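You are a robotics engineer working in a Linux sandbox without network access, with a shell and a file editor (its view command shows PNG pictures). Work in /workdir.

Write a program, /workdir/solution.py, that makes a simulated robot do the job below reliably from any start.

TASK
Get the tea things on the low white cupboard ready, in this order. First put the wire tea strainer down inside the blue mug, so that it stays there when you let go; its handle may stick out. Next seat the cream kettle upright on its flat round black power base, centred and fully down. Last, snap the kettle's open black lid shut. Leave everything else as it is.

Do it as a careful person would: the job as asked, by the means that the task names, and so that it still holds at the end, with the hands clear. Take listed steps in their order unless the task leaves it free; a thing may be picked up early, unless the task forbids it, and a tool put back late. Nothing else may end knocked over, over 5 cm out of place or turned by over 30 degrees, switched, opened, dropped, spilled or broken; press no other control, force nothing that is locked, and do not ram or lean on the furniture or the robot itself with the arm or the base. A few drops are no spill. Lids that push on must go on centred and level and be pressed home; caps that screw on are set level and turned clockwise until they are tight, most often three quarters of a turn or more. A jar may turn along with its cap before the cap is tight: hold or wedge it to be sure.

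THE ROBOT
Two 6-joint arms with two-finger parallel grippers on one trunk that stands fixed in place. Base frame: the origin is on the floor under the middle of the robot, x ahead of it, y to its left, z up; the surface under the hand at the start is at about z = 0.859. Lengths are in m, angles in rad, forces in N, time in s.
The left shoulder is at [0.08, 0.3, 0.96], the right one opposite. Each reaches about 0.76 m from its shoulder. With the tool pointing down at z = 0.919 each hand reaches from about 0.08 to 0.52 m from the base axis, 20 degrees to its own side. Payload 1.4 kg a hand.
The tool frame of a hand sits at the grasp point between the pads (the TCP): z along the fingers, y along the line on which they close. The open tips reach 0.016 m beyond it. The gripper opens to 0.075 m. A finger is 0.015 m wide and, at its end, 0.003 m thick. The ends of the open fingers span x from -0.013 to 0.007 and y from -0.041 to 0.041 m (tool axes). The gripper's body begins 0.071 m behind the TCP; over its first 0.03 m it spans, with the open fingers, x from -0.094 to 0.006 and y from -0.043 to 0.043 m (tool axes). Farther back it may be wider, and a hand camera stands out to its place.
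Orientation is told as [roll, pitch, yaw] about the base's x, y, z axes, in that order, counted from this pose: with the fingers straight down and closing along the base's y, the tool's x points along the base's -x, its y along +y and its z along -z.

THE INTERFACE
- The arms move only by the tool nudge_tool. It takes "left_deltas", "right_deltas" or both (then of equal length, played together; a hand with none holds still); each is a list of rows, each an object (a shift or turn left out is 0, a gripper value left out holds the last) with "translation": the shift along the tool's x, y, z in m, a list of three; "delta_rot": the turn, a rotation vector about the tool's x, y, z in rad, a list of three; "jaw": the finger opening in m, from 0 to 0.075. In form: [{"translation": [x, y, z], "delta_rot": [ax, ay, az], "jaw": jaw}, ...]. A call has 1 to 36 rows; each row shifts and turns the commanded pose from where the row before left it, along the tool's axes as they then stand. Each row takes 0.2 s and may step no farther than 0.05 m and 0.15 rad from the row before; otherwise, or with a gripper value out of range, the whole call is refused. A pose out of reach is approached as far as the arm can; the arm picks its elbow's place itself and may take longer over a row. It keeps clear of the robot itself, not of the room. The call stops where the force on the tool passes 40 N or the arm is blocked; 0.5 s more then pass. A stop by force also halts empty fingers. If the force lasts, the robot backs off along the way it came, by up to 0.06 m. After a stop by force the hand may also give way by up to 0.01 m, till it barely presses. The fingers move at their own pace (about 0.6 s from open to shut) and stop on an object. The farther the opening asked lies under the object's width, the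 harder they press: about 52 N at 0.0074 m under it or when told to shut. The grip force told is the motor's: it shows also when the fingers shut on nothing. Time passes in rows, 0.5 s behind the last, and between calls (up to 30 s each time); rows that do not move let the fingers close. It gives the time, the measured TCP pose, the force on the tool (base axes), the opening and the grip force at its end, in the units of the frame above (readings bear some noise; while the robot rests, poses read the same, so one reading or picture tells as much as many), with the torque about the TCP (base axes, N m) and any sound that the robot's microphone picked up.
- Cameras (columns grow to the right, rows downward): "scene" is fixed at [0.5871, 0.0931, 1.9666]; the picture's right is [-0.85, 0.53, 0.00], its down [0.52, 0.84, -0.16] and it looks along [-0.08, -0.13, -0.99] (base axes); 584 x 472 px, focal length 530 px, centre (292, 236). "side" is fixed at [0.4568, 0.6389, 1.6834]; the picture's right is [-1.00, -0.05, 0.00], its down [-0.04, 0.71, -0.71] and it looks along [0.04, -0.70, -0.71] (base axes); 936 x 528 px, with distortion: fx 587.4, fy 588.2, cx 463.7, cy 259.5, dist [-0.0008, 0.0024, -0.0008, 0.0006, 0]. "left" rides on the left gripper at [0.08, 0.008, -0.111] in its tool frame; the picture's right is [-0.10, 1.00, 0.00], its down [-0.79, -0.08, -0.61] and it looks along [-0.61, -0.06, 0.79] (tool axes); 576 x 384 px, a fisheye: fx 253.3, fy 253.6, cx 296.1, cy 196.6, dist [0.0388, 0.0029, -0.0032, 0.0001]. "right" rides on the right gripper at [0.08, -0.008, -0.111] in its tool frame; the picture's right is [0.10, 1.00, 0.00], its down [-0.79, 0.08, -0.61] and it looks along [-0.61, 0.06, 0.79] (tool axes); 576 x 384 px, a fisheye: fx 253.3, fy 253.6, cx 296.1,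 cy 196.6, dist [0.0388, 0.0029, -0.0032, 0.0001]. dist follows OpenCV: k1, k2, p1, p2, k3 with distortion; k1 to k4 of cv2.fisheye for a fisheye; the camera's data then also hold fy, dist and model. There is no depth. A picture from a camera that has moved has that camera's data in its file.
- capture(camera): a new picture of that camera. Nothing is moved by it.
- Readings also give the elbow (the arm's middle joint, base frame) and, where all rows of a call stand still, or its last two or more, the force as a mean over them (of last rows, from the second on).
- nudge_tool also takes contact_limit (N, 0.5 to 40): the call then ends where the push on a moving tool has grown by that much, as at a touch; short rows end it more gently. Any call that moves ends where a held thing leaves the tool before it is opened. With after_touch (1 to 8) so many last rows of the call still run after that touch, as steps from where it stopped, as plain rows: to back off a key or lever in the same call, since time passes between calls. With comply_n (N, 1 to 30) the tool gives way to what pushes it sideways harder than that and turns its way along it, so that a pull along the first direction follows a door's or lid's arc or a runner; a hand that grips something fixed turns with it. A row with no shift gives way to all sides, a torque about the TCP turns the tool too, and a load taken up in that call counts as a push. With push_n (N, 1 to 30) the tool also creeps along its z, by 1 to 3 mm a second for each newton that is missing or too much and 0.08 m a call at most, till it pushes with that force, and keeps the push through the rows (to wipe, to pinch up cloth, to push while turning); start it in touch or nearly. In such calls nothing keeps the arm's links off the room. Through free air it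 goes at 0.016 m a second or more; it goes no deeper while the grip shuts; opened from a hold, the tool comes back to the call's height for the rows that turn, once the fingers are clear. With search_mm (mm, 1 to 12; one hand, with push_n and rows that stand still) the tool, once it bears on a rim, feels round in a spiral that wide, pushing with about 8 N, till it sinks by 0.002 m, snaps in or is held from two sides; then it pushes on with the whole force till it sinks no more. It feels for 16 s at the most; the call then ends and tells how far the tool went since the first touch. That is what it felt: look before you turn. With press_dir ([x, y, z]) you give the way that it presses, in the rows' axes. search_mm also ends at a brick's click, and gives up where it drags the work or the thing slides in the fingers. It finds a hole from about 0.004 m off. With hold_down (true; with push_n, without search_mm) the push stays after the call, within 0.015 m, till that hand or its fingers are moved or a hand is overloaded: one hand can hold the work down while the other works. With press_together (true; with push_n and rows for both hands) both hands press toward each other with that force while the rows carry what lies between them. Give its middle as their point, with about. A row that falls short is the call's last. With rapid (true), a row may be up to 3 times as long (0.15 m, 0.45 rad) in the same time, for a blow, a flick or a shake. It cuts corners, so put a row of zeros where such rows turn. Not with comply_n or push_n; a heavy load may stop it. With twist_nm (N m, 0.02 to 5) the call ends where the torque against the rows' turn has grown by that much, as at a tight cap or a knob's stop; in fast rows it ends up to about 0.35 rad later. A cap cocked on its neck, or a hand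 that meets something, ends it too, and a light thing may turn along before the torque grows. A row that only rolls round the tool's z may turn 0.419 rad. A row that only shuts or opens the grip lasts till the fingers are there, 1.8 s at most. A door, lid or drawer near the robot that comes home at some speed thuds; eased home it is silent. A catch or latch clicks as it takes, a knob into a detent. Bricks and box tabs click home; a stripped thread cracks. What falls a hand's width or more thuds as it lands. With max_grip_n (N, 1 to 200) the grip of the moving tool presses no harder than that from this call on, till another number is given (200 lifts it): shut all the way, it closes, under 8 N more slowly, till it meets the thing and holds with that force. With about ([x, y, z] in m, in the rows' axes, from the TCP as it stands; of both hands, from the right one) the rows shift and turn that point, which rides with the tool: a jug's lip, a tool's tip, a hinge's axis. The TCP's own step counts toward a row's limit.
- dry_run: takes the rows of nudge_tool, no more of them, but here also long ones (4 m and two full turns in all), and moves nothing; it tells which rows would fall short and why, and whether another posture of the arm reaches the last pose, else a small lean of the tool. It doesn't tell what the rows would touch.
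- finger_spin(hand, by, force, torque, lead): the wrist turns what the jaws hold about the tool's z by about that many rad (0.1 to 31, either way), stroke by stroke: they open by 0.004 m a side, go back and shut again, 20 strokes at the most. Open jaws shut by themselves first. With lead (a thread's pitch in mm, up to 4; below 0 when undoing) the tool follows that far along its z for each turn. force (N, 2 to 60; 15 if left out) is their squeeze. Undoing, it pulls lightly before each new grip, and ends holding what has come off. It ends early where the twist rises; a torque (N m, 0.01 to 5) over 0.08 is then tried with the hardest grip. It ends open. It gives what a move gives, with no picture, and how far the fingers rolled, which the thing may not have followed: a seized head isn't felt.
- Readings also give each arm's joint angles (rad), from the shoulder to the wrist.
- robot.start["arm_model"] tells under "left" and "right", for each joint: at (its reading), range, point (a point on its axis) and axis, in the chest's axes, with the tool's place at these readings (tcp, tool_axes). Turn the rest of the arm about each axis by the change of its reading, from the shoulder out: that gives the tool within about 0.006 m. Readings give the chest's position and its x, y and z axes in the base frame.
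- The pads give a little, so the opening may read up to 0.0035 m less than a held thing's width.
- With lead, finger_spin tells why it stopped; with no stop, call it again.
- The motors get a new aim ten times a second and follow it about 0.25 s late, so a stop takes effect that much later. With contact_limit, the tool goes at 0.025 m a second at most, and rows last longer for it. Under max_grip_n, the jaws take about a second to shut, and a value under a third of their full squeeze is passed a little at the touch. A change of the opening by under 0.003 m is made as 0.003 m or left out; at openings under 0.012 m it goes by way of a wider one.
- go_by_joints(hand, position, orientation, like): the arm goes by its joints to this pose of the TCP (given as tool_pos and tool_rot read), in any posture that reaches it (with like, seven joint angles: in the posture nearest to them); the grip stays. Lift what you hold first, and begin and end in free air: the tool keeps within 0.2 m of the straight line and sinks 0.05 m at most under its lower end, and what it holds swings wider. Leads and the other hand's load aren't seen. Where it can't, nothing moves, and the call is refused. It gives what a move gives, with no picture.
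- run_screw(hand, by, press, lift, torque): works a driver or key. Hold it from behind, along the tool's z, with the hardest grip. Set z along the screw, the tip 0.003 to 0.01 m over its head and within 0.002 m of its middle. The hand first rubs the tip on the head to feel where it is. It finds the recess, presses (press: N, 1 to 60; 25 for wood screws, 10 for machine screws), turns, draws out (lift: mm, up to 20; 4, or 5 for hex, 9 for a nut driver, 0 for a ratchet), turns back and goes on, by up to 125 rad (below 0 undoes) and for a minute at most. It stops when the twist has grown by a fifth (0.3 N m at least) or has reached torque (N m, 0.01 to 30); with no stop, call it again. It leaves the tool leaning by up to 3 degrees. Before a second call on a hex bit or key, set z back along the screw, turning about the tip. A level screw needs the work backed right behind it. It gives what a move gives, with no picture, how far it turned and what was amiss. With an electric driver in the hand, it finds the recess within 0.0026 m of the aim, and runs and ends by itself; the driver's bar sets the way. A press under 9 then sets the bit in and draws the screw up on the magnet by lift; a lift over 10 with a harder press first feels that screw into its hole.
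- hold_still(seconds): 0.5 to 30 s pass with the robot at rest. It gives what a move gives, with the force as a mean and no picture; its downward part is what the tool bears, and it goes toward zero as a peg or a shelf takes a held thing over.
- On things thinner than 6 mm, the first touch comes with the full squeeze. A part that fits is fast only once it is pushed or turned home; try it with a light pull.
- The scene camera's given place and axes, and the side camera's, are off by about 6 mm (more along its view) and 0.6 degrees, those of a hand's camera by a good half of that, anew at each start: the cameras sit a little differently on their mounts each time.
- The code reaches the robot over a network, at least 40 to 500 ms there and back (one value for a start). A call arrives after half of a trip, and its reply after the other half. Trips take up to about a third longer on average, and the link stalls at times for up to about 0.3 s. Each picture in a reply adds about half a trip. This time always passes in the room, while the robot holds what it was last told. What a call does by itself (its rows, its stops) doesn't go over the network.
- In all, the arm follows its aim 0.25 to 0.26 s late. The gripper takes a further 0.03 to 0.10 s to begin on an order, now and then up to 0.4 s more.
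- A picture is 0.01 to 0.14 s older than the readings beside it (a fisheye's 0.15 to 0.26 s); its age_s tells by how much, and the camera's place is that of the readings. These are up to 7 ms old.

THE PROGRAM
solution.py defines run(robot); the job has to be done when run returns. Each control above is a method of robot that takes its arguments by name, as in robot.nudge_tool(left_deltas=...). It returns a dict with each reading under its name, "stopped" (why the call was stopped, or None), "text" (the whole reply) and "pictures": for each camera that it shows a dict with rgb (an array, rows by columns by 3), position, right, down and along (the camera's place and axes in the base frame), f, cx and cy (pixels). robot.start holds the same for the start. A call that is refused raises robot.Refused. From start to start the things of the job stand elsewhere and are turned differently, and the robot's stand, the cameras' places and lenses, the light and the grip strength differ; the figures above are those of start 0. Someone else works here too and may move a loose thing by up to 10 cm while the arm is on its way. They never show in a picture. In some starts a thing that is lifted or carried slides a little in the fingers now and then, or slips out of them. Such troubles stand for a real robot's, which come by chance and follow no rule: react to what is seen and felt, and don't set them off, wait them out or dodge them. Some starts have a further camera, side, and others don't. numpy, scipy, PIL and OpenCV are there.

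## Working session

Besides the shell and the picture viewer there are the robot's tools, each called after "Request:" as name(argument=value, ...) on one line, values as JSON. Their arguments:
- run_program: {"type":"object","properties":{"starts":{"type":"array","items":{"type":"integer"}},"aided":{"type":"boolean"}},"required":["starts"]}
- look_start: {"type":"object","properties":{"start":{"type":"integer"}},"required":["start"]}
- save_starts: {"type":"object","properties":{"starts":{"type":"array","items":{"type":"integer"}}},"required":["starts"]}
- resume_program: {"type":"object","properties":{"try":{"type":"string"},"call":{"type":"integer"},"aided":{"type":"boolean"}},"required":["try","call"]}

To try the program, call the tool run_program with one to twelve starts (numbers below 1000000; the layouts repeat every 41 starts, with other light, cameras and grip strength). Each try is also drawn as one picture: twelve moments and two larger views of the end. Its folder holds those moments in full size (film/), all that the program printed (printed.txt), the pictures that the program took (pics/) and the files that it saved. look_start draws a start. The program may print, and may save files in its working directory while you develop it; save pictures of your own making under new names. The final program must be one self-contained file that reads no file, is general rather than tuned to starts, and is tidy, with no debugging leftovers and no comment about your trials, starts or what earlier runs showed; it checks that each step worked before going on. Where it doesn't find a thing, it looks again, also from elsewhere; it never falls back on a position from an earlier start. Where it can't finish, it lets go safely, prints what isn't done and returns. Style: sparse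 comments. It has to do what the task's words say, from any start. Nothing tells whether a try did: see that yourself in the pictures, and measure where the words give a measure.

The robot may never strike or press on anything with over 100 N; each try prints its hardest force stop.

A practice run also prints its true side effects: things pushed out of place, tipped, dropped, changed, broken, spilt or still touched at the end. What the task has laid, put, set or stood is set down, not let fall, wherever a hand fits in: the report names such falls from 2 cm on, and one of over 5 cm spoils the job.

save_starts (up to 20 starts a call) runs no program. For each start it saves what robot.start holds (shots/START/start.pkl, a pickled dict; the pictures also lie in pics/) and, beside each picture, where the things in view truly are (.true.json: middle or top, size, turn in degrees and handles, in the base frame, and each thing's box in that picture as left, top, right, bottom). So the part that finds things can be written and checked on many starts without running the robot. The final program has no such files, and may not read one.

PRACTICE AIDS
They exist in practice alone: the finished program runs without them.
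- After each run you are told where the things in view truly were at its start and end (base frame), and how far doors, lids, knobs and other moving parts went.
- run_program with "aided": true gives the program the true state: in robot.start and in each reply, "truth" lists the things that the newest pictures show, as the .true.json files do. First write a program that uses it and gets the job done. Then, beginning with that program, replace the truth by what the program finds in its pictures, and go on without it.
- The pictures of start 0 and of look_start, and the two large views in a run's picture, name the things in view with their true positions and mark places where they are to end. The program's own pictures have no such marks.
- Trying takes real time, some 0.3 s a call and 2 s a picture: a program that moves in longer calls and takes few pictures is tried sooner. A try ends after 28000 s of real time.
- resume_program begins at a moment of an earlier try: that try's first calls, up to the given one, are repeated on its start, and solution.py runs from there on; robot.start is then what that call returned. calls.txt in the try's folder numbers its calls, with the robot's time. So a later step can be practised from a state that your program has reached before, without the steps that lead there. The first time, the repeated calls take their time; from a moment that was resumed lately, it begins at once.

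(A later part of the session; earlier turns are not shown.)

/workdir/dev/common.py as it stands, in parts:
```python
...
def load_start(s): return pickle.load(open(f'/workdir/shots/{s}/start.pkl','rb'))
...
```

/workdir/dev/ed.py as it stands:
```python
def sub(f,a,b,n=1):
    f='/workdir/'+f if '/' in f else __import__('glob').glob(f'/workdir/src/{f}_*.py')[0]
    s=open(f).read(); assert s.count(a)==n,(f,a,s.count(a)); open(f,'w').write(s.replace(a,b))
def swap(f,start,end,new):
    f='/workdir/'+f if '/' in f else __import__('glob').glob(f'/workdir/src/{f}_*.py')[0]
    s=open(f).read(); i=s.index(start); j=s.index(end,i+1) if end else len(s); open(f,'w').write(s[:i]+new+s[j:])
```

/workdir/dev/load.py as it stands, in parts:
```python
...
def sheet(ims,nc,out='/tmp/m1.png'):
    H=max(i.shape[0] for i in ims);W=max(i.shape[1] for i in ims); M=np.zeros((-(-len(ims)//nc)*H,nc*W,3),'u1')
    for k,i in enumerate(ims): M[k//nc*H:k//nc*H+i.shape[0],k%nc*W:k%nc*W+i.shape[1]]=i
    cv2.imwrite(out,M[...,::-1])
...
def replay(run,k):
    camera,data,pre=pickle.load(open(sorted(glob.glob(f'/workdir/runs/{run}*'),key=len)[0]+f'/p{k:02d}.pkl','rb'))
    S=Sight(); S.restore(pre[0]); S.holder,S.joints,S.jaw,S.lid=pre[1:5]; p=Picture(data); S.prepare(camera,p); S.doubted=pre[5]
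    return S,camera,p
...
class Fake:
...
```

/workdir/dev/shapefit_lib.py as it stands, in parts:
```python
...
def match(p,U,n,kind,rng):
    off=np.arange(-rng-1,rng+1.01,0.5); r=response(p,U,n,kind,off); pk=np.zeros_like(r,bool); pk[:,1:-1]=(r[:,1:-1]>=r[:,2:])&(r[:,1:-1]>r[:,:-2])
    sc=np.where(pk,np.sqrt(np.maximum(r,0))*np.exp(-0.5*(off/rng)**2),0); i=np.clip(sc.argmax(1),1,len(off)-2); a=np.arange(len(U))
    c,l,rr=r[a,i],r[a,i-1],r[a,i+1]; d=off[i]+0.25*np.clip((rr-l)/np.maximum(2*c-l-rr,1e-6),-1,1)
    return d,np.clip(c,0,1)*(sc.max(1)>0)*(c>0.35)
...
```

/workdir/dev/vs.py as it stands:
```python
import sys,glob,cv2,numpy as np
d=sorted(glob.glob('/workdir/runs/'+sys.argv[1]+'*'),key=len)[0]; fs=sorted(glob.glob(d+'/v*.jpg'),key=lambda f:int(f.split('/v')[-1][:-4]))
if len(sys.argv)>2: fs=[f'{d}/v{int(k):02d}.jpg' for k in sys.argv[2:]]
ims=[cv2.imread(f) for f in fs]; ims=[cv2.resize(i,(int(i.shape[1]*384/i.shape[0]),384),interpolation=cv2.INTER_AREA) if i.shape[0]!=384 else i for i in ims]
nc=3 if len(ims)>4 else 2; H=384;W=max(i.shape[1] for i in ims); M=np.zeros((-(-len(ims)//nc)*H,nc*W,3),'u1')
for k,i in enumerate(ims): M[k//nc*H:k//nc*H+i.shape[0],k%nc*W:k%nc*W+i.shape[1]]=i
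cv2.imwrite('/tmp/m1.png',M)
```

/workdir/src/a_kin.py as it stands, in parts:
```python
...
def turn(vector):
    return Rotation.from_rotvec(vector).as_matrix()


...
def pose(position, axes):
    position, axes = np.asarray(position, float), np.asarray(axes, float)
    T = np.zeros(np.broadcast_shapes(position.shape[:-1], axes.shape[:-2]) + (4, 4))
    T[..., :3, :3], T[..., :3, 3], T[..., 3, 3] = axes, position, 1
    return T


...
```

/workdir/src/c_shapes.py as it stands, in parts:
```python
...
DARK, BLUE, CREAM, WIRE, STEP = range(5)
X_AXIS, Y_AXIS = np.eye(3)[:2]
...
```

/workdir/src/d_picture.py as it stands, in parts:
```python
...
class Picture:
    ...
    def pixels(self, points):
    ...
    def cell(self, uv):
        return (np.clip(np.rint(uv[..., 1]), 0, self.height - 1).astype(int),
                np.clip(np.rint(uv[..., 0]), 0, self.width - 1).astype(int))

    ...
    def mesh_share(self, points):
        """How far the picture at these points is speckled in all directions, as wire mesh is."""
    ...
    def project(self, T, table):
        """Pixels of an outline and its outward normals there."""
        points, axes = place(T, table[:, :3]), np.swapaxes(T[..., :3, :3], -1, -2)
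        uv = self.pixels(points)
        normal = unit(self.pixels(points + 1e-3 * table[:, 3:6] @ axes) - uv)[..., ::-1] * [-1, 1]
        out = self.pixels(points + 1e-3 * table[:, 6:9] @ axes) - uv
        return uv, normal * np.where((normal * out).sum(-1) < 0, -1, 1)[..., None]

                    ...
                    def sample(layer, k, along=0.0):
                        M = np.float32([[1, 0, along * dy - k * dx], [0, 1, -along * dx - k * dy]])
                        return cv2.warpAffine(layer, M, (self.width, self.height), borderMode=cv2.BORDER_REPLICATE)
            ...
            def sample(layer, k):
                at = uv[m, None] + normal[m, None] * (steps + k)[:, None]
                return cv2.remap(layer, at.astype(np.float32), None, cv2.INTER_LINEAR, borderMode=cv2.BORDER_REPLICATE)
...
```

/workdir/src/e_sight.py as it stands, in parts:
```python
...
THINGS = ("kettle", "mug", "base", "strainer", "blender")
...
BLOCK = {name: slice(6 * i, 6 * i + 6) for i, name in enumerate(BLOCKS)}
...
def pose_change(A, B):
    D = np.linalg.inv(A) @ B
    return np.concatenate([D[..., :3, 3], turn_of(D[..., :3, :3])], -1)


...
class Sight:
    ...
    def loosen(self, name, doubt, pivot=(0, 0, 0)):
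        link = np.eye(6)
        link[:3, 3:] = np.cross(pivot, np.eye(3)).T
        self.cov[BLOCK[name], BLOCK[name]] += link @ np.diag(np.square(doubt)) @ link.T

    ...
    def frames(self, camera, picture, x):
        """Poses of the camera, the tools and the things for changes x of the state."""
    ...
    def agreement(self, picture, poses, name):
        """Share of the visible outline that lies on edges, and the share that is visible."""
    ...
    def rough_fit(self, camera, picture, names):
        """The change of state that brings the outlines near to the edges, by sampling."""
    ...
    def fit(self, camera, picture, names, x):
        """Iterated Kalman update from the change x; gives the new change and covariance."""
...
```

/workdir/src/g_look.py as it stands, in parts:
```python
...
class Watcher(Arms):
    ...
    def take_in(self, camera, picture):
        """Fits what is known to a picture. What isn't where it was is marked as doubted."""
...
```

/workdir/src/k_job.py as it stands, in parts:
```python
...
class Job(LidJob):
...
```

```bash
cd /workdir; cat dev/load.py; grep -v '^$' runs/046_start35/printed.txt | cut -c1-130 | sed -n 1,30p
```

```text
import sys,time; sys.path[:0]=['/workdir/dev']
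from common import *
for _f in sorted(glob.glob('/workdir/src/[a-y]_*.py')): exec(compile(open(_f).read(),_f,'exec'))
def draw(sight,camera,pic,k=1.5,names=None):
    im=cv2.resize((255*(pic.data['rgb']/255.)**0.7).astype('u1'),None,fx=k,fy=k,interpolation=cv2.INTER_CUBIC); poses=sight.now(camera,pic)
    for n in names or THINGS:
        if n not in poses: continue
        t=sight.in_view(pic,poses,n)[0]
        if len(t)<2: continue
        uv,nn=pic.project(np.linalg.inv(poses['camera'])@poses[n],t); d,q=pic.nearest_edges(uv,nn,t[:,9],2)
        for u,dd,qq in zip(uv,d,q): cv2.circle(im,tuple(np.round((u+0.5)*k-0.5).astype(int)),1,(0,255,0) if qq>0.3 and abs(dd)<1.3 else (255,0,0),-1)
    return im[::-1,::-1].copy() if pic.fisheye else im
def sheet(ims,nc,out='/tmp/m1.png'):
    H=max(i.shape[0] for i in ims);W=max(i.shape[1] for i in ims); M=np.zeros((-(-len(ims)//nc)*H,nc*W,3),'u1')
    for k,i in enumerate(ims): M[k//nc*H:k//nc*H+i.shape[0],k%nc*W:k%nc*W+i.shape[1]]=i
    cv2.imwrite(out,M[...,::-1])
def true_pose(tr,n):
    T=standing(*tr[n]); return T@pose([0.045,0,0],np.eye(3))@LYING if n=='strainer' else T
def replay(run,k):
    camera,data,pre=pickle.load(open(sorted(glob.glob(f'/workdir/runs/{run}*'),key=len)[0]+f'/p{k:02d}.pkl','rb'))
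    S=Sight(); S.restore(pre[0]); S.holder,S.joints,S.jaw,S.lid=pre[1:5]; p=Picture(data); S.prepare(camera,p); S.doubted=pre[5]
    return S,camera,p
def rectify(S,camera,p,T,xs,ys,px=0.00025):
    X,Y=np.meshgrid(np.arange(*xs,px),np.arange(*ys,px)); P=np.stack([X,Y,0*X],-1).reshape(-1,3)
    uv=p.pixels(place(np.linalg.inv(S.now(camera,p)['camera'])@T,P)).reshape(X.shape+(2,)).astype('f4')
    return cv2.remap((255*(p.data['rgb']/255.)**0.7).astype('u1'),uv,None,cv2.INTER_CUBIC)
class Fake:
    def __init__(s,st): s.start=st
def rejob(run,k,cls=None):
    S,c,p=replay(run,k); S.update(c,p,[n for n in THINGS if n not in S.doubted]); B=(cls or Job)(Fake(load_start(0))); B.sight=S; B.doubted=set(); B.last[c]=p
    for n,h in S.holder.items(): B.load[h]=balls_in_tool(S.value[n],STRAINER_BALLS if n=='strainer' else KETTLE_BALLS)
    return B
def parts(B,hand,q,jaw,load=None):
    c,r=robot_balls(hand,q,jaw,load); allp=("kettle","kettle handle","kettle lid","mug","base","strainer","blender"); o={}
    g=B.room.distance(c,allp+('table',))-r; o['room']=(round(g.min(),3),int(g.argmin())); o['table']=round((c[:,2]-r-TABLE).min(),3)
    for n in allp:
        T=B.room.things.get(n.split()[0])
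        if T is not None:
            g=from_part(n,(c-T[:3,3])@T[:3,:3])-r
            if g.min()<0.03: o[n]=(round(g.min(),3),int(g.argmin()))
    return {k:(tuple(map(float,v)) if type(v)==tuple else float(v)) for k,v in o.items()}
Done: looking round.
   pinch right [0.08 1.75 0.   3.14]
5 t24 r pick_strainer 
6 t29 r pick_strainer 
7 t37 r pick_strainer st96/6 j17.2 in[ 75   0 -25]
8 t46 r dip_strainer st79/6 j17.0 in[ 76   0 -29]
9 t52 r dip_strainer st69/10 j17.0 in[ 71   4 -11]
Trying again: the right hand can't go straight to [ 0.54  -0.124  1.064].
Trying again: no free way for the right hand.
10 t75 s strainer_is_in  DOUBT strainer
11 t75 s find  DOUBT strainer
12 t75 s find 
   pinch right [0.08 2.35 0.   3.14]
13 t97 r pick_strainer 
14 t104 r pick_strainer  DOUBT blender
15 t112 r pick_strainer st85/5 DOUBT blender j17.2 in[ 43   0 -63]
  !! stopped in row 3 (right hand): the held thing left the tool; the commanded pose is now the measured one
Trying again: the right hand was stopped: stopped in row 3 (right hand): the held thing left the tool; the commanded pose is now t
16 t124 s strainer_is_in  DOUBT strainer blender
17 t124 s find  DOUBT strainer blender
18 t124 s find 
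   pinch right [0.07 1.6  0.34 3.14]
19 t144 r pick_strainer 
20 t148 r pick_strainer 
21 t157 r pick_strainer st85/6 j16.5 in[70  1 -7]
  !! stopped in row 8 (right hand): the held thing left the tool; the commanded pose is now the measured one
Trying again: the right hand was stopped: stopped in row 8 (right hand): the held thing left the tool; the commanded pose is now t
22 t169 s strainer_is_in  DOUBT strainer
23 t169 s find  DOUBT strainer
24 t169 s find 
```

```bash
cd /workdir; python dev/vs.py 046_start35 7 8 9 12 15 18; sed -n 14,42p runs/046_start35/calls.txt | tr '\n' ';'
```

```text
14 29.1 s capture;15 31.0 s nudge_tool;16 31.8 s nudge_tool;17 32.6 s nudge_tool;18 33.8 s nudge_tool;19 35.4 s nudge_tool;20 36.6 s hold_still;21 36.7 s capture;22 44.7 s nudge_tool;23 45.9 s hold_still;24 46.0 s capture;25 50.7 s nudge_tool;26 51.8 s hold_still;27 51.9 s capture;28 64.7 s nudge_tool;29 66.1 s nudge_tool;30 67.2 s nudge_tool;31 69.0 s nudge_tool;32 75.3 s nudge_tool;33 75.5 s capture;34 76.5 s capture;35 95.5 s nudge_tool;36 96.6 s hold_still;37 96.8 s capture;38 100.0 s nudge_tool;39 100.9 s nudge_tool;40 101.7 s nudge_tool;41 102.5 s nudge_tool;42 103.7 s hold_still;
```

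View /tmp/m1.png

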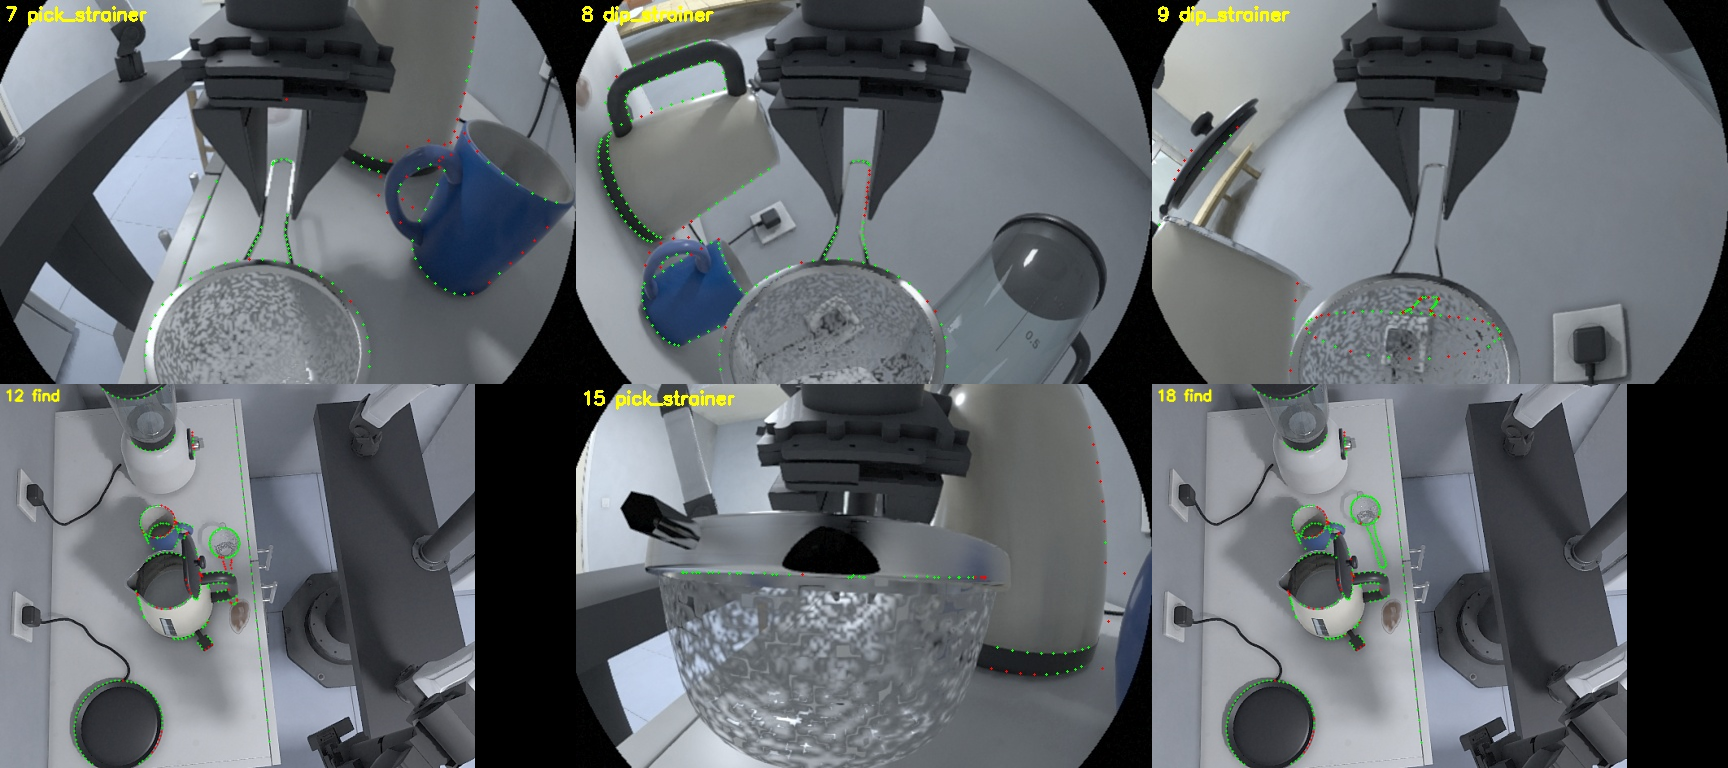

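```bash
cd /workdir; export OMP_NUM_THREADS=1; cat src/d_picture.py; cat > /tmp/t1.py <<'E'
import sys; sys.path.insert(0,'/workdir/dev')
from load import *
np.set_printoptions(precision=3,suppress=True)
for seed in range(4):
  for wide in (0,1):
    S,c,p=replay('046_start35',9); S.rng=np.random.default_rng(seed)
    if wide: S.loosen('strainer',[0.008, 0.008, 0.008, 0.05, 0.2, 0.05])
    for start in (np.zeros(len(S.cov)),S.rough_fit(c,p,THINGS)):
        x,cov=S.fit(c,p,THINGS,start); poses=S.frames(c,p,x)
        print(seed,wide,start[BLOCK['strainer']],x[BLOCK['strainer']],np.round(S.agreement(p,poses,'strainer'),2))
E
python /tmp/t1.py
```

```text
# ---------------------------------------------------------------- pictures


class Picture:
    TURNS = 16

    def __init__(self, data):
        self.data = data
        self.fisheye = data.get("model") == "fisheye"
        axes = np.stack([data["right"], data["down"], data["along"]], 1)
        self.pose = pose(data["position"], Rotation.from_matrix(axes).as_matrix())
        rgb = data["rgb"].astype(np.float32)
        self.height, self.width = rgb.shape[:2]
        grey, soft = cv2.GaussianBlur(rgb.mean(2), (0, 0), 0.7), cv2.GaussianBlur(rgb, (0, 0), 0.9)
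        self.grey = grey + 12
        self.light = np.log(self.grey)
        self.blue = (soft[..., 2] - soft[..., 0]) / (soft.mean(2) + 12)
        self.free = np.zeros(grey.shape, np.uint8)
        self.free[4:-4, 4:-4] = 1
        if self.fisheye:
            rows, columns = np.indices(grey.shape)
            self.free[np.hypot(columns - data["cx"], rows - data["cy"]) > 1.1 * data["f"]] = 0
        lit = (grey > np.percentile(grey, 45)) & (self.free > 0)
        grain = [1.48 * np.median(np.abs(a[:, 2:] - a[:, :-2])[lit[:, 1:-1]]) for a in (self.light, self.blue)]
        self.scales = (max(0.2, 8 * grain[0]), max(0.12, 8 * grain[1]), max(0.035, 4 * grain[1]), max(0.05, 5 * grain[0]),
                       max(0.07, 5 * grain[0]))
        self.bright = np.percentile(self.light[self.free > 0], 85)
        self.maps = {}

    def pixels(self, points):
        d = self.data
        x, y, z = np.moveaxis(points, -1, 0)
        if self.fisheye:
            r = np.hypot(x, y) + 1e-9
            a = np.minimum(np.arctan2(r, z), 1.6)
            k = d["dist"]
            m = a * (1 + a**2 * (k[0] + a**2 * (k[1] + a**2 * (k[2] + a**2 * k[3])))) / r
        else:
            m = 1 / np.maximum(z, 1e-3)
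        return np.stack([d["cx"] - 0.5 + d["f"] * x * m, d["cy"] - 0.5 + d.get("fy", d["f"]) * y * m], -1)

    def cell(self, uv):
        return (np.clip(np.rint(uv[..., 1]), 0, self.height - 1).astype(int),
                np.clip(np.rint(uv[..., 0]), 0, self.width - 1).astype(int))

    def cover(self, points, margin):
        """Leave out of account what lies behind the hull of these points."""
        mask = np.zeros_like(self.free)
        points = np.vstack([(points + p) / 2 for p in points])
        cv2.fillConvexPoly(mask, cv2.convexHull(self.pixels(points).astype(np.int32)), 1)
        self.free &= 1 - cv2.dilate(mask, np.ones((2 * margin + 1,) * 2, np.uint8))

    def cover_balls(self, centres, radii):
        for centre, radius in zip(centres, radii):
            if centre[2] > 2 * radius:
                size = self.data["f"] * radius / (np.linalg.norm(centre) if self.fisheye else centre[2])
                cv2.circle(self.free, tuple(int(v) for v in self.pixels(centre)), int(size + 2), 0, -1)

    def dark_share(self, points):
        cells = self.cell(self.pixels(points))
        return np.mean(self.light[cells] < self.bright - 0.55)

    def mesh_share(self, points):
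        """How far the picture at these points is speckled in all directions, as wire mesh is."""
        if "mesh" not in self.maps:
            fine = np.clip((self.grey - cv2.GaussianBlur(self.grey, (0, 0), 1.5)) / np.exp(self.bright), -0.04, 0.04)
            speckle = np.sqrt(np.maximum(cv2.cornerMinEigenVal(fine, 3, 3), 0))
            speckle = cv2.medianBlur(np.minimum(4000 * speckle, 255).astype(np.uint8), 9)
            plain = np.median(speckle[(self.light > self.bright - 0.3) & (self.free > 0)])
            self.maps["mesh"] = np.clip((speckle - plain - 8.0) / 20, 0, 1)
        return self.maps["mesh"][self.cell(self.pixels(points))].mean(-1)

    def project(self, T, table):
        """Pixels of an outline and its outward normals there."""
        points, axes = place(T, table[:, :3]), np.swapaxes(T[..., :3, :3], -1, -2)
        uv = self.pixels(points)
        normal = unit(self.pixels(points + 1e-3 * table[:, 3:6] @ axes) - uv)[..., ::-1] * [-1, 1]
        out = self.pixels(points + 1e-3 * table[:, 6:9] @ axes) - uv
        return uv, normal * np.where((normal * out).sum(-1) < 0, -1, 1)[..., None]

    def strength(self, kind, sample):
        """Edge strength, 1 for a clear edge; sample(layer, k) reads a layer k pixels outward."""
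        if kind == WIRE:
            a, b = sample(self.light, 1.8), sample(self.light, -1.8)
            value = np.abs(a + b - 2 * sample(self.light, 0)) - np.abs(a - b)
        elif kind in (DARK, STEP):
            value = 2 * (sample(self.grey, 1) - sample(self.grey, -1)) / (sample(self.grey, 2.5) + sample(self.grey, -2.5))
            value = value if kind == DARK else np.abs(value)
        else:
            value = (sample(self.blue, 1) - sample(self.blue, -1)) * (-1 if kind == BLUE else 1)
        return value / self.scales[kind]

    def edge_map(self, kind, spread):
        """For each direction, the strongest edge within about spread pixels."""
        if (kind, spread) not in self.maps:
            if spread:
                disc = cv2.getStructuringElement(cv2.MORPH_ELLIPSE, (2 * spread + 1,) * 2)
                stack = [cv2.GaussianBlur(cv2.dilate(m, disc), (0, 0), 0.6 * spread) for m in self.edge_map(kind, 0)]
            else:
                stack = []
                for dx, dy, _ in heading(np.arange(self.TURNS) * 2 * np.pi / self.TURNS):
                    def sample(layer, k, along=0.0):
                        M = np.float32([[1, 0, along * dy - k * dx], [0, 1, -along * dx - k * dy]])
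                        return cv2.warpAffine(layer, M, (self.width, self.height), borderMode=cv2.BORDER_REPLICATE)
                    value = self.strength(kind, sample)
                    value = np.minimum(sample(value, 0, 1.5), sample(value, 0, -1.5))
                    stack.append((np.clip(1.25 * value - 0.25, 0, 1) * 255 * self.free).astype(np.uint8))
            self.maps[kind, spread] = np.array(stack)
        return self.maps[kind, spread]

    def support(self, T, table, spread, unseen=0.25):
        """Mean edge strength along the outline for each of many poses in the camera's frame."""
        totals = []
        for batch in np.array_split(T, max(1, len(T) * len(table) // 200000)):
            uv, normal = self.project(batch, table)
            way = np.rint(np.arctan2(normal[..., 1], normal[..., 0]) * self.TURNS / (2 * np.pi)).astype(int) % self.TURNS
            rows, columns = self.cell(uv)
            value = np.zeros(way.shape)
            for kind in np.unique(table[:, 9]).astype(int):
                m = table[:, 9] == kind
                value[:, m] = self.edge_map(kind, spread)[way[:, m], rows[:, m], columns[:, m]] / 255
            totals.append(np.where(self.free[rows, columns], value, unseen).mean(1))
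        return np.concatenate(totals)

    def nearest_edges(self, uv, normal, kinds, reach):
        """Offset along each normal to the best edge within about reach pixels, and its clearness."""
        steps = np.arange(-reach - 1, reach + 1.01, 0.5)
        value = np.zeros((len(uv), len(steps)))
        for kind in np.unique(kinds).astype(int):
            m = kinds == kind

            def sample(layer, k):
                at = uv[m, None] + normal[m, None] * (steps + k)[:, None]
                return cv2.remap(layer, at.astype(np.float32), None, cv2.INTER_LINEAR, borderMode=cv2.BORDER_REPLICATE)
            value[m] = self.strength(kind, sample)
        peak = (value[:, 1:-1] >= value[:, 2:]) & (value[:, 1:-1] > value[:, :-2])
        merit = peak * np.sqrt(np.maximum(value[:, 1:-1], 0)) * np.exp(-0.5 * (steps[1:-1] / reach) ** 2)
        i, n = merit.argmax(1) + 1, np.arange(len(uv))
        left, top, right = value[n, i - 1], value[n, i], value[n, i + 1]
        offset = steps[i] + 0.25 * np.clip((right - left) / np.maximum(2 * top - left - right, 1e-6), -1, 1)
        return offset, np.clip(1.5 * top - 0.45, 0, 1) * (merit.max(1) > 0)


0 0 [0. 0. 0. 0. 0. 0.] [ 0.001 -0.     0.     0.003 -0.011 -0.007] [0.32 0.58]
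0 0 [ 0.004 -0.001 -0.006  0.012  0.069 -0.004] [ 0.003 -0.    -0.005  0.002  0.055  0.002] [0.46 0.61]
0 1 [0. 0. 0. 0. 0. 0.] [ 0.    -0.    -0.002  0.008 -0.012 -0.001] [0.43 0.59]
0 1 [-0.001 -0.008 -0.015  0.063 -0.849 -0.03 ] [-0.003 -0.007 -0.016  0.045 -0.846 -0.026] [0.76 0.91]
1 0 [0. 0. 0. 0. 0. 0.] [ 0.001 -0.     0.     0.003 -0.011 -0.007] [0.32 0.58]
1 0 [-0.001 -0.003 -0.007  0.01   0.019 -0.015] [ 0.004 -0.001 -0.002  0.001  0.01  -0.008] [0.54 0.6 ]
1 1 [0. 0. 0. 0. 0. 0.] [ 0.    -0.    -0.002  0.008 -0.012 -0.001] [0.43 0.59]
1 1 [-0.015 -0.007 -0.013 -0.076 -0.772  0.074] [-0.008 -0.006 -0.016 -0.093 -0.766  0.079] [0.77 0.92]
2 0 [0. 0. 0. 0. 0. 0.] [ 0.001 -0.     0.     0.003 -0.011 -0.007] [0.32 0.58]
2 0 [ 0.008  0.002 -0.004  0.033  0.024 -0.015] [ 0.004 -0.001 -0.002  0.002  0.011 -0.009] [0.56 0.6 ]
2 1 [0. 0. 0. 0. 0. 0.] [ 0.    -0.    -0.002  0.008 -0.012 -0.001] [0.43 0.59]
2 1 [-0.     0.001 -0.004 -0.015 -0.764  0.159] [ 0.003 -0.001 -0.005 -0.002 -0.757  0.149] [0.81 0.86]
3 0 [0. 0. 0. 0. 0. 0.] [ 0.001 -0.     0.     0.003 -0.011 -0.007] [0.32 0.58]
3 0 [ 0.005  0.002 -0.001  0.034  0.021 -0.004] [ 0.004 -0.001 -0.002  0.001  0.01  -0.008] [0.56 0.6 ]
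3 1 [0. 0. 0. 0. 0. 0.] [ 0.    -0.    -0.002  0.008 -0.012 -0.001] [0.43 0.59]
3 1 [-0.001 -0.012 -0.017  0.154 -0.835  0.017] [-0.007 -0.013 -0.02   0.129 -0.838  0.007] [0.68 1.  ]
```

```bash
cd /workdir; export OMP_NUM_THREADS=1; cat > /tmp/t2.py <<'E'
import sys; sys.path.insert(0,'/workdir/dev')
from load import *
ims=[]
for run,k in (('046_start35',9),('046_start35',15),('046_start36',8),('046_start76',6),('046_start59',7),('046_start118',12)):
    S,c,p=replay(run,k); p.mesh_share(np.array([[0,0,1.]])); im=p.data['rgb'].copy(); im[...,0]=np.maximum(im[...,0],255*p.maps['mesh']); ims.append(im[::-1,::-1])
sheet(ims,3)
E
python /tmp/t2.py
```

```text
(no output)
```

View /tmp/m1.png

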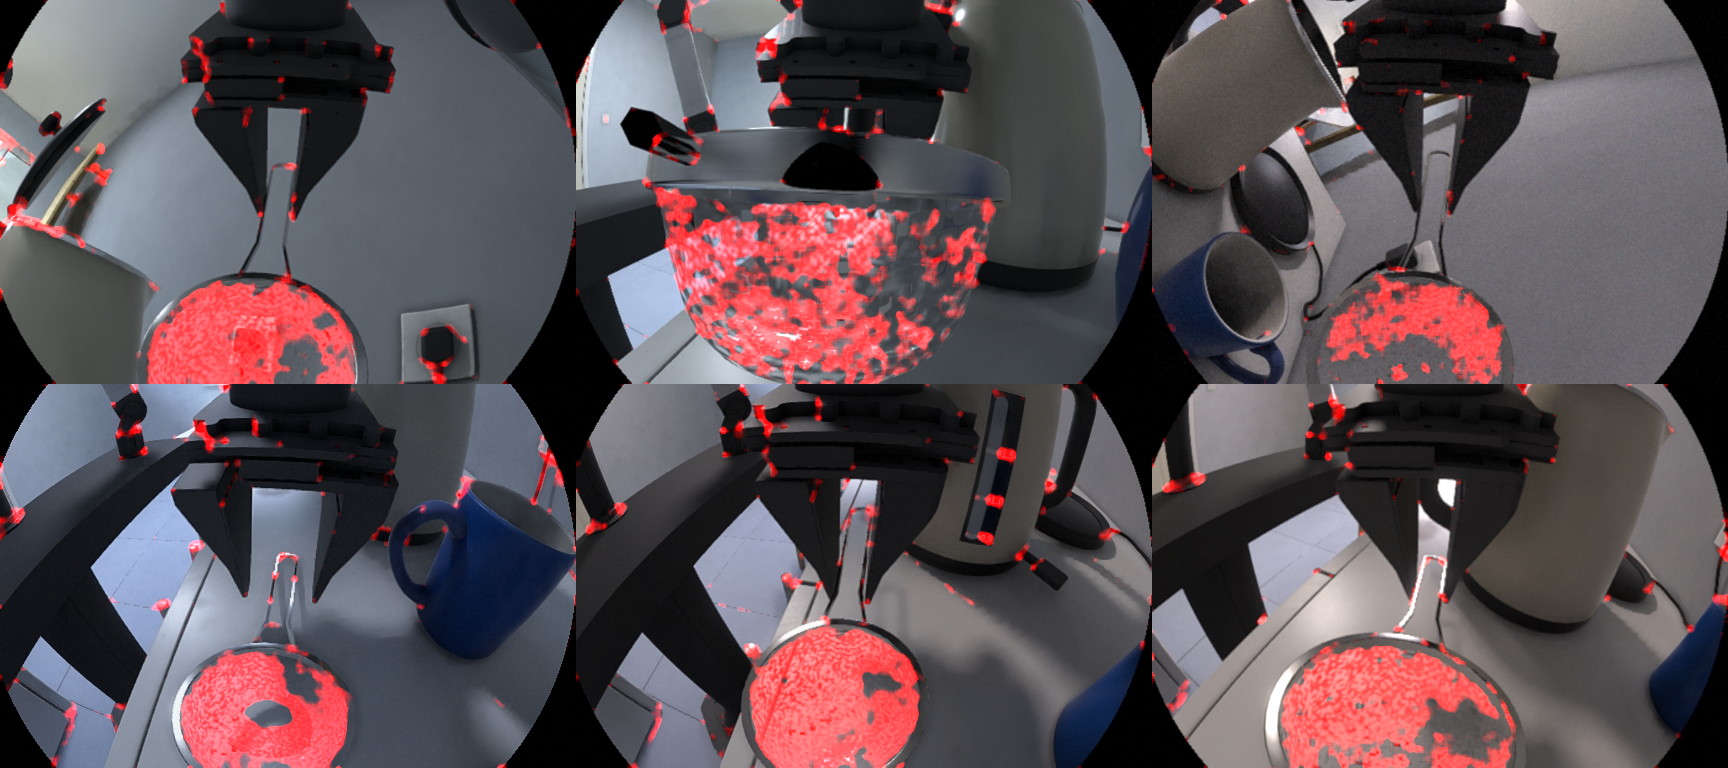

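```bash
cd /workdir; export OMP_NUM_THREADS=1; cat > /tmp/e1.py <<'E'
import sys; sys.path.insert(0,'/workdir/dev')
from ed import *
swap('d','    def mesh_share(self, points):','    def project(','''    def mesh(self):
        """How far the picture is speckled in all directions, as wire mesh is."""
        if "mesh" not in self.maps:
            fine = np.clip((self.grey - cv2.GaussianBlur(self.grey, (0, 0), 1.5)) / np.exp(self.bright), -0.04, 0.04)
            speckle = np.sqrt(np.maximum(cv2.cornerMinEigenVal(fine, 3, 3), 0))
            speckle = cv2.medianBlur(np.minimum(4000 * speckle, 255).astype(np.uint8), 9)
            plain = np.median(speckle[(self.light > self.bright - 0.3) & (self.free > 0)])
            self.maps["mesh"] = np.float32(np.clip((speckle - plain - 8.0) / 20, 0, 1))
        return self.maps["mesh"]

    def mesh_share(self, points):
        return self.mesh()[self.cell(self.pixels(points))].mean(-1)

''')
sub('d','''        return value / self.scales[kind]
''','''        if self.fisheye and kind in (WIRE, STEP) and VETO[0]:
            value = value * (np.minimum(sample(self.mesh(), 5), sample(self.mesh(), -5)) < 0.3)
        return value / self.scales[kind]
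''')
E
python /tmp/e1.py
cat > /tmp/t3.py <<'E'
import sys,re; sys.path.insert(0,'/workdir/dev')
from load import *
import load
load.VETO=VETO=[0]
np.set_printoptions(precision=3,suppress=True)
cases=[]
for d in sorted(glob.glob('/workdir/runs/04[36]_*')):
    ks=[int(l.split()[0]) for l in open(d+'/printed.txt') if re.match(r'\d+ t\d+ [rl] (dip|pick)_strainer.* j1',l)]
    cases+=[(d.split('/')[-1],k) for k in ks[:3]]
cases=cases[int(sys.argv[1])::2]
def go(run,k,seed,veto,base=None):
    VETO[0]=veto; S,c,p=replay(run,k); B=Job(Fake(load_start(0))); B.sight=S; B.doubted=set(S.doubted); B.handled={'strainer'}
    if seed:
        r=np.random.default_rng(seed+k); H=base; piv=np.linalg.inv(H)[:3,3]
        S.value['strainer']=pose([0,0,0],turn(Y_AXIS*r.uniform(-.2,.2)))@H@pose([r.uniform(-.01,.01),0,r.uniform(-.003,.003)],np.eye(3))
    B.take_in(c,p); return S.value['strainer'],'strainer' in B.doubted,B.verdict.get('strainer',(0,0))
tot={0:[],1:[]}
for run,k in cases:
    ref,dd,v=go(run,k,0,1); o,d0,v0=go(run,k,0,0); line=f'{run} {k} new {v[0]:.2f} old {v0[0]:.2f} d {np.linalg.norm(pose_change(ref,o)[:3])*1e3:.1f} |'
    for veto in (0,1):
        for seed in (1,2):
            T,d,v=go(run,k,seed,veto,ref); e=np.linalg.norm(pose_change(ref,T)[:3])*1e3; tot[veto].append(-1 if d else e); line+=' D' if d else f' {e:.1f}'
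        line+=' |'
    print(line,flush=True)
for v in tot: t=np.array(tot[v]); print(v,'doubt',(t<0).sum(),'bad',(t>3).sum(),'of',len(t))
E
(python /tmp/t3.py 0 > /tmp/o0.txt 2>&1 &  python /tmp/t3.py 1 > /tmp/o1.txt 2>&1; wait); cat /tmp/o0.txt /tmp/o1.txt
```

```text
043_start15 7 new 0.87 old 0.86 d 0.0 | 6.3 9.3 | 6.2 4.6 |
043_start15 9 new 0.90 old 0.92 d 0.0 | 24.1 0.3 | 9.7 0.3 |
043_start17 11 new 0.94 old 0.95 d 0.1 | 9.5 6.1 | 7.4 0.6 |
043_start18 12 new 0.93 old 0.93 d 0.0 | 8.7 7.9 | 8.6 6.3 |
043_start18 19 new 0.94 old 0.96 d 0.0 | 8.5 1.2 | 4.3 1.3 |
043_start33 20 new 0.84 old 0.84 d 0.0 | 7.4 8.4 | 7.4 4.3 |
043_start34 12 new 0.88 old 0.86 d 0.0 | 6.5 6.9 | 9.9 7.0 |
043_start34 19 new 0.92 old 0.92 d 0.4 | 6.2 0.8 | 5.9 0.8 |
043_start35 8 new 0.66 old 0.81 d 0.2 | 15.8 16.4 | D 1.2 |
043_start36 12 new 0.85 old 0.67 d 2.1 | 7.5 4.8 | 8.9 4.8 |
043_start36 14 new 0.98 old 0.98 d 0.0 | 6.3 0.5 | 6.3 0.5 |
043_start37 8 new 0.79 old 0.82 d 0.1 | 4.8 0.6 | 5.1 1.6 |
043_start39 12 new 0.73 old 0.89 d 3.2 | 9.1 3.8 | 6.4 4.4 |
043_start39 14 new 0.86 old 0.87 d 0.1 | 14.4 1.5 | 7.1 1.5 |
046_start117 8 new 0.99 old 0.99 d 0.1 | 4.7 5.7 | 4.7 5.7 |
046_start118 12 new 0.87 old 0.79 d 1.7 | 8.4 4.0 | 8.4 3.8 |
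046_start118 14 new 0.85 old 0.87 d 1.4 | 10.1 3.4 | 5.3 2.8 |
046_start18 13 new 0.77 old 0.80 d 2.9 | 1.8 4.8 | 1.9 5.3 |
046_start35 7 new 0.95 old 0.96 d 0.0 | 5.7 4.7 | 5.1 4.7 |
046_start35 9 new 0.85 old 0.72 d 12.7 | 6.0 1.2 | 8.3 1.1 |
046_start36 8 new 0.90 old 0.90 d 0.0 | 5.0 15.9 | 4.5 0.9 |
046_start59 7 new 0.78 old 0.65 d 9.3 | 7.0 8.6 | 4.8 8.8 |
046_start59 9 new 0.84 old 0.66 d 9.3 | 16.3 7.4 | 5.9 3.0 |
046_start76 8 new 0.83 old 0.93 d 0.6 | 3.3 3.7 | 1.1 4.7 |
046_start77 7 new 0.93 old 0.81 d 2.6 | 6.0 4.4 | 4.7 4.6 |
046_start77 9 new 0.98 old 0.98 d 0.3 | 3.4 0.7 | 3.4 0.3 |
0 doubt 0 bad 43 of 52
1 doubt 1 bad 37 of 52
043_start15 8 new 0.96 old 0.97 d 0.1 | 1.5 7.1 | 1.6 2.6 |
043_start17 10 new 0.98 old 0.98 d 0.0 | 7.9 6.8 | 7.9 8.3 |
043_start17 12 new 0.98 old 1.00 d 0.1 | 7.9 1.5 | 6.4 1.5 |
043_start18 18 new 0.90 old 0.89 d 5.1 | 1.3 7.5 | 2.0 7.8 |
043_start33 12 new 0.92 old 0.94 d 0.1 | 6.9 3.8 | 6.9 4.1 |
043_start33 21 new 0.86 old 0.86 d 0.1 | 8.1 0.7 | 8.1 2.8 |
043_start34 18 new 0.90 old 0.90 d 0.0 | 3.3 6.8 | 3.4 6.9 |
043_start35 7 new 0.96 old 0.98 d 1.5 | 6.0 4.1 | 6.0 4.9 |
043_start35 9 new 0.89 old 0.88 d 0.1 | 4.1 0.9 | 4.1 0.9 |
043_start36 13 new 0.84 old 0.84 d 0.0 | 13.6 7.1 | 3.9 7.1 |
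043_start37 7 new 0.93 old 0.74 d 4.4 | 7.6 5.3 | 6.9 5.3 |
043_start37 9 new 0.83 old 0.86 d 0.1 | 14.3 3.3 | 4.0 2.6 |
043_start39 13 new 0.74 old 0.62 d 5.1 | 12.5 1.8 | 4.4 4.2 |
046_start117 7 new 0.64 old 0.65 d 3.5 | 10.3 3.5 | 14.3 3.5 |
046_start117 9 new 0.96 old 0.96 d 0.1 | 2.4 4.3 | 2.4 4.3 |
046_start118 13 new 0.82 old 0.84 d 0.4 | 15.7 13.0 | 2.4 1.3 |
046_start18 12 new 0.82 old 0.86 d 1.1 | 10.8 7.5 | 10.8 7.5 |
046_start18 14 new 0.75 old 0.77 d 1.0 | 8.1 6.1 | 5.5 5.4 |
046_start35 8 new 0.79 old 0.79 d 0.1 | 11.7 16.4 | 0.6 0.6 |
046_start36 7 new 0.94 old 0.94 d 0.0 | 6.2 4.9 | 6.0 4.9 |
046_start36 9 new 0.99 old 0.99 d 0.0 | 4.1 0.4 | 4.1 0.4 |
046_start59 8 new 0.87 old 0.61 d 19.1 | 1.3 19.6 | 1.4 5.5 |
046_start76 7 new 0.77 old 0.77 d 0.6 | 5.5 5.0 | 5.5 5.8 |
046_start76 9 new 0.79 old 0.82 d 0.7 | 4.6 0.6 | 3.9 1.9 |
046_start77 8 new 0.85 old 0.86 d 0.2 | 11.8 12.6 | 4.1 6.0 |
0 doubt 0 bad 40 of 50
1 doubt 0 bad 35 of 50
```

```bash
cd /workdir; export OMP_NUM_THREADS=1; sed -i 's/ and VETO\[0\]//' src/d_picture.py
cat > /tmp/t3.py <<'E'
import sys,re; sys.path.insert(0,'/workdir/dev')
from load import *
import load
np.set_printoptions(precision=1,suppress=True)
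cases=[]
for d in sorted(glob.glob('/workdir/runs/04[36]_*')):
    ks=[int(l.split()[0]) for l in open(d+'/printed.txt') if re.match(r'\d+ t\d+ [rl] (dip)_strainer.* j1',l)]
    cases+=[(d.split('/')[-1],k) for k in ks[:2]]
cases=cases[int(sys.argv[1])::2]
W={'A':None,'B':[0.003,0.0005,0.001,0.01,0.06,0.01],'C':[0.006,0.0005,0.002,0.01,0.12,0.02]}
def go(run,k,seed,var,base=None):
    S,c,p=replay(run,k); B=Job(Fake(load_start(0))); B.sight=S; B.doubted=set(S.doubted); B.handled={'strainer'}
    if seed:
        r=np.random.default_rng(seed+k+sum(map(ord,run))); H=base
        S.value['strainer']=pose([0,0,0],turn(Y_AXIS*r.uniform(-.15,.15)))@H@pose([r.uniform(-.008,.008),0,r.uniform(-.002,.002)],np.eye(3))
    if W[var]: S.loosen('strainer',W[var],np.linalg.inv(S.value['strainer'])[:3,3])
    B.take_in(c,p); return S.value['strainer'],'strainer' in B.doubted,B.verdict.get('strainer',(0,0))[0]
tot={v:[] for v in W}
for run,k in cases:
    ref,dd,g=go(run,k,0,'A'); line=f'{run} {k} {g:.2f} |'
    for var in W:
        o,_,g=go(run,k,0,var); line+=f' ({np.linalg.norm(pose_change(ref,o)[:3])*1e3:.1f} {g:.2f})'
        for seed in (1,2):
            T,d,g=go(run,k,seed,var,o); e=np.linalg.norm(pose_change(o,T)[:3])*1e3; tot[var].append(-1 if d else e); line+=' D' if d else f' {e:.1f}/{g*100:.0f}'
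        line+=' |'
    print(line,flush=True)
for v in tot: t=np.array(tot[v]); print(v,'doubt',(t<0).sum(),'bad',(t>3).sum(),'of',len(t),'mean',t[t>=0].mean())
E
(python /tmp/t3.py 0 > /tmp/o0.txt 2>&1 &  python /tmp/t3.py 1 > /tmp/o1.txt 2>&1; wait); cat /tmp/o0.txt /tmp/o1.txt
```

```text
043_start15 8 0.96 | (0.0 0.96) 1.0/83 1.4/89 | (0.3 0.96) 0.1/94 0.4/94 | (0.3 0.94) 0.1/93 0.1/94 |
043_start17 11 0.94 | (0.0 0.94) 0.6/93 0.9/95 | (0.2 0.94) 0.2/95 0.5/96 | (0.2 0.94) 0.0/94 0.2/95 |
043_start18 19 0.94 | (0.0 0.94) 0.4/94 8.6/87 | (0.3 0.94) 0.3/96 0.3/96 | (0.3 0.94) 0.3/96 0.2/96 |
043_start33 21 0.86 | (0.0 0.86) 4.7/82 3.9/80 | (4.1 0.85) 4.0/78 0.3/89 | (3.8 0.87) 3.8/86 0.0/88 |
043_start34 19 0.92 | (0.0 0.92) 7.8/61 7.1/83 | (0.2 0.92) 4.3/83 0.4/92 | (5.4 0.78) 5.4/92 0.5/78 |
043_start35 8 0.66 | (0.0 0.66) 2.3/73 12.9/54 | (0.8 0.72) 0.7/74 2.8/69 | (1.0 0.77) 0.3/79 0.4/75 |
043_start36 13 0.84 | (0.0 0.84) 8.2/62 0.7/76 | (0.7 0.85) 0.7/93 0.4/93 | (0.6 0.87) 0.3/93 1.2/93 |
043_start37 8 0.79 | (0.0 0.79) 7.7/87 1.9/73 | (1.1 0.80) 8.0/81 1.9/73 | (3.2 0.90) 5.3/93 4.8/93 |
043_start39 13 0.74 | (0.0 0.74) 5.2/76 D | (4.3 0.67) 2.2/70 3.2/70 | (1.5 0.77) 4.3/97 2.9/87 |
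046_start117 8 0.99 | (0.0 0.99) 4.4/90 1.7/100 | (1.5 0.91) 1.5/99 0.8/91 | (1.4 0.99) 8.0/87 1.7/99 |
046_start118 13 0.82 | (0.0 0.82) 3.1/68 4.5/88 | (0.3 0.81) 1.3/79 3.9/89 | (1.0 0.85) 1.6/83 5.1/89 |
046_start18 13 0.77 | (0.0 0.77) 6.3/69 6.2/62 | (0.2 0.78) 2.7/84 0.9/74 | (3.1 0.92) 0.2/94 4.8/75 |
046_start35 8 0.79 | (0.0 0.79) 0.7/69 0.6/77 | (0.1 0.79) 0.8/76 0.4/78 | (0.3 0.78) 0.3/80 0.2/80 |
046_start36 8 0.90 | (0.0 0.90) 1.3/90 0.4/92 | (0.4 0.92) 0.7/92 0.6/88 | (0.5 0.92) 4.2/80 0.5/88 |
046_start59 8 0.87 | (0.0 0.87) 1.6/86 6.6/70 | (0.0 0.87) 0.7/86 6.5/70 | (4.4 0.66) 8.2/70 2.4/73 |
046_start76 8 0.83 | (0.0 0.83) 4.5/72 1.5/77 | (0.6 0.84) 4.6/77 0.3/88 | (0.8 0.85) 8.6/94 0.6/84 |
046_start77 8 0.85 | (0.0 0.85) 2.7/75 2.9/73 | (0.2 0.85) 0.9/83 0.5/88 | (0.7 0.85) 6.2/79 1.7/91 |
A doubt 1 bad 16 of 34 mean 3.769125294413081
B doubt 0 bad 7 of 34 mean 1.6956913058595315
C doubt 0 bad 12 of 34 mean 2.4913497688887967
043_start15 9 0.90 | (0.0 0.90) 0.6/83 3.8/71 | (0.1 0.88) 5.6/64 4.0/70 | (0.1 0.89) 1.7/78 8.1/83 |
043_start17 12 0.98 | (0.0 0.98) 1.1/98 2.5/63 | (0.1 0.98) 0.5/98 0.4/98 | (0.7 0.98) 0.9/98 0.8/98 |
043_start18 20 0.96 | (0.0 0.96) 0.3/96 0.4/96 | (0.2 0.96) 0.2/94 0.2/96 | (0.2 0.96) 0.1/96 0.1/96 |
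043_start33 22 0.97 | (0.0 0.97) 0.6/98 7.9/61 | (0.3 0.97) 0.4/98 0.1/98 | (0.4 0.98) 0.2/97 0.0/98 |
043_start34 20 0.97 | (0.0 0.97) 2.4/92 0.8/95 | (0.1 0.97) 4.8/85 0.2/96 | (0.2 0.97) 0.1/95 0.2/94 |
043_start35 9 0.89 | (0.0 0.89) 1.0/89 3.2/81 | (0.2 0.89) 0.3/88 0.2/91 | (0.4 0.89) 0.1/89 0.0/89 |
043_start36 14 0.98 | (0.0 0.98) 0.7/96 0.8/93 | (0.1 0.98) 5.8/76 0.4/97 | (0.2 0.98) 5.9/78 8.4/71 |
043_start37 9 0.83 | (0.0 0.83) 1.1/71 2.6/76 | (0.4 0.83) 1.0/84 1.0/85 | (7.4 0.96) 0.6/96 0.4/96 |
043_start39 14 0.86 | (0.0 0.86) 1.4/77 1.7/82 | (0.5 0.86) 0.6/84 1.2/77 | (0.1 0.84) 1.0/86 1.1/83 |
046_start117 9 0.96 | (0.0 0.96) 1.7/63 5.6/84 | (0.1 0.96) 2.6/97 0.7/96 | (0.1 0.96) 0.3/96 1.7/97 |
046_start118 14 0.85 | (0.0 0.85) 3.9/61 5.0/86 | (1.5 0.87) 4.0/70 3.7/84 | (0.4 0.82) 2.1/83 0.5/85 |
046_start18 14 0.75 | (0.0 0.75) 1.1/82 5.1/74 | (3.3 0.96) 0.5/98 1.8/89 | (3.7 0.98) 0.5/98 0.4/98 |
046_start35 9 0.85 | (0.0 0.85) 2.0/69 1.7/87 | (8.7 0.96) 0.4/94 3.4/88 | (8.3 0.94) 0.3/94 0.4/94 |
046_start36 9 0.99 | (0.0 0.99) 0.5/98 12.5/64 | (0.1 0.99) 0.4/99 0.7/98 | (0.2 0.99) 0.3/98 0.3/98 |
046_start59 9 0.84 | (0.0 0.84) 5.4/73 3.7/69 | (5.2 0.74) 0.7/73 0.6/74 | (6.4 0.73) 0.9/72 0.8/72 |
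046_start76 9 0.79 | (0.0 0.79) 2.5/68 3.2/64 | (0.3 0.84) 0.8/75 1.1/83 | (0.9 0.82) 0.4/81 0.1/82 |
046_start77 9 0.98 | (0.0 0.98) 3.6/73 1.3/97 | (0.3 1.00) 0.4/98 0.4/100 | (0.5 1.00) 0.5/100 0.4/100 |
A doubt 0 bad 12 of 34 mean 2.6890234426870103
B doubt 0 bad 7 of 34 mean 1.4467777448832595
C doubt 0 bad 3 of 34 mean 1.1660396071669095
```

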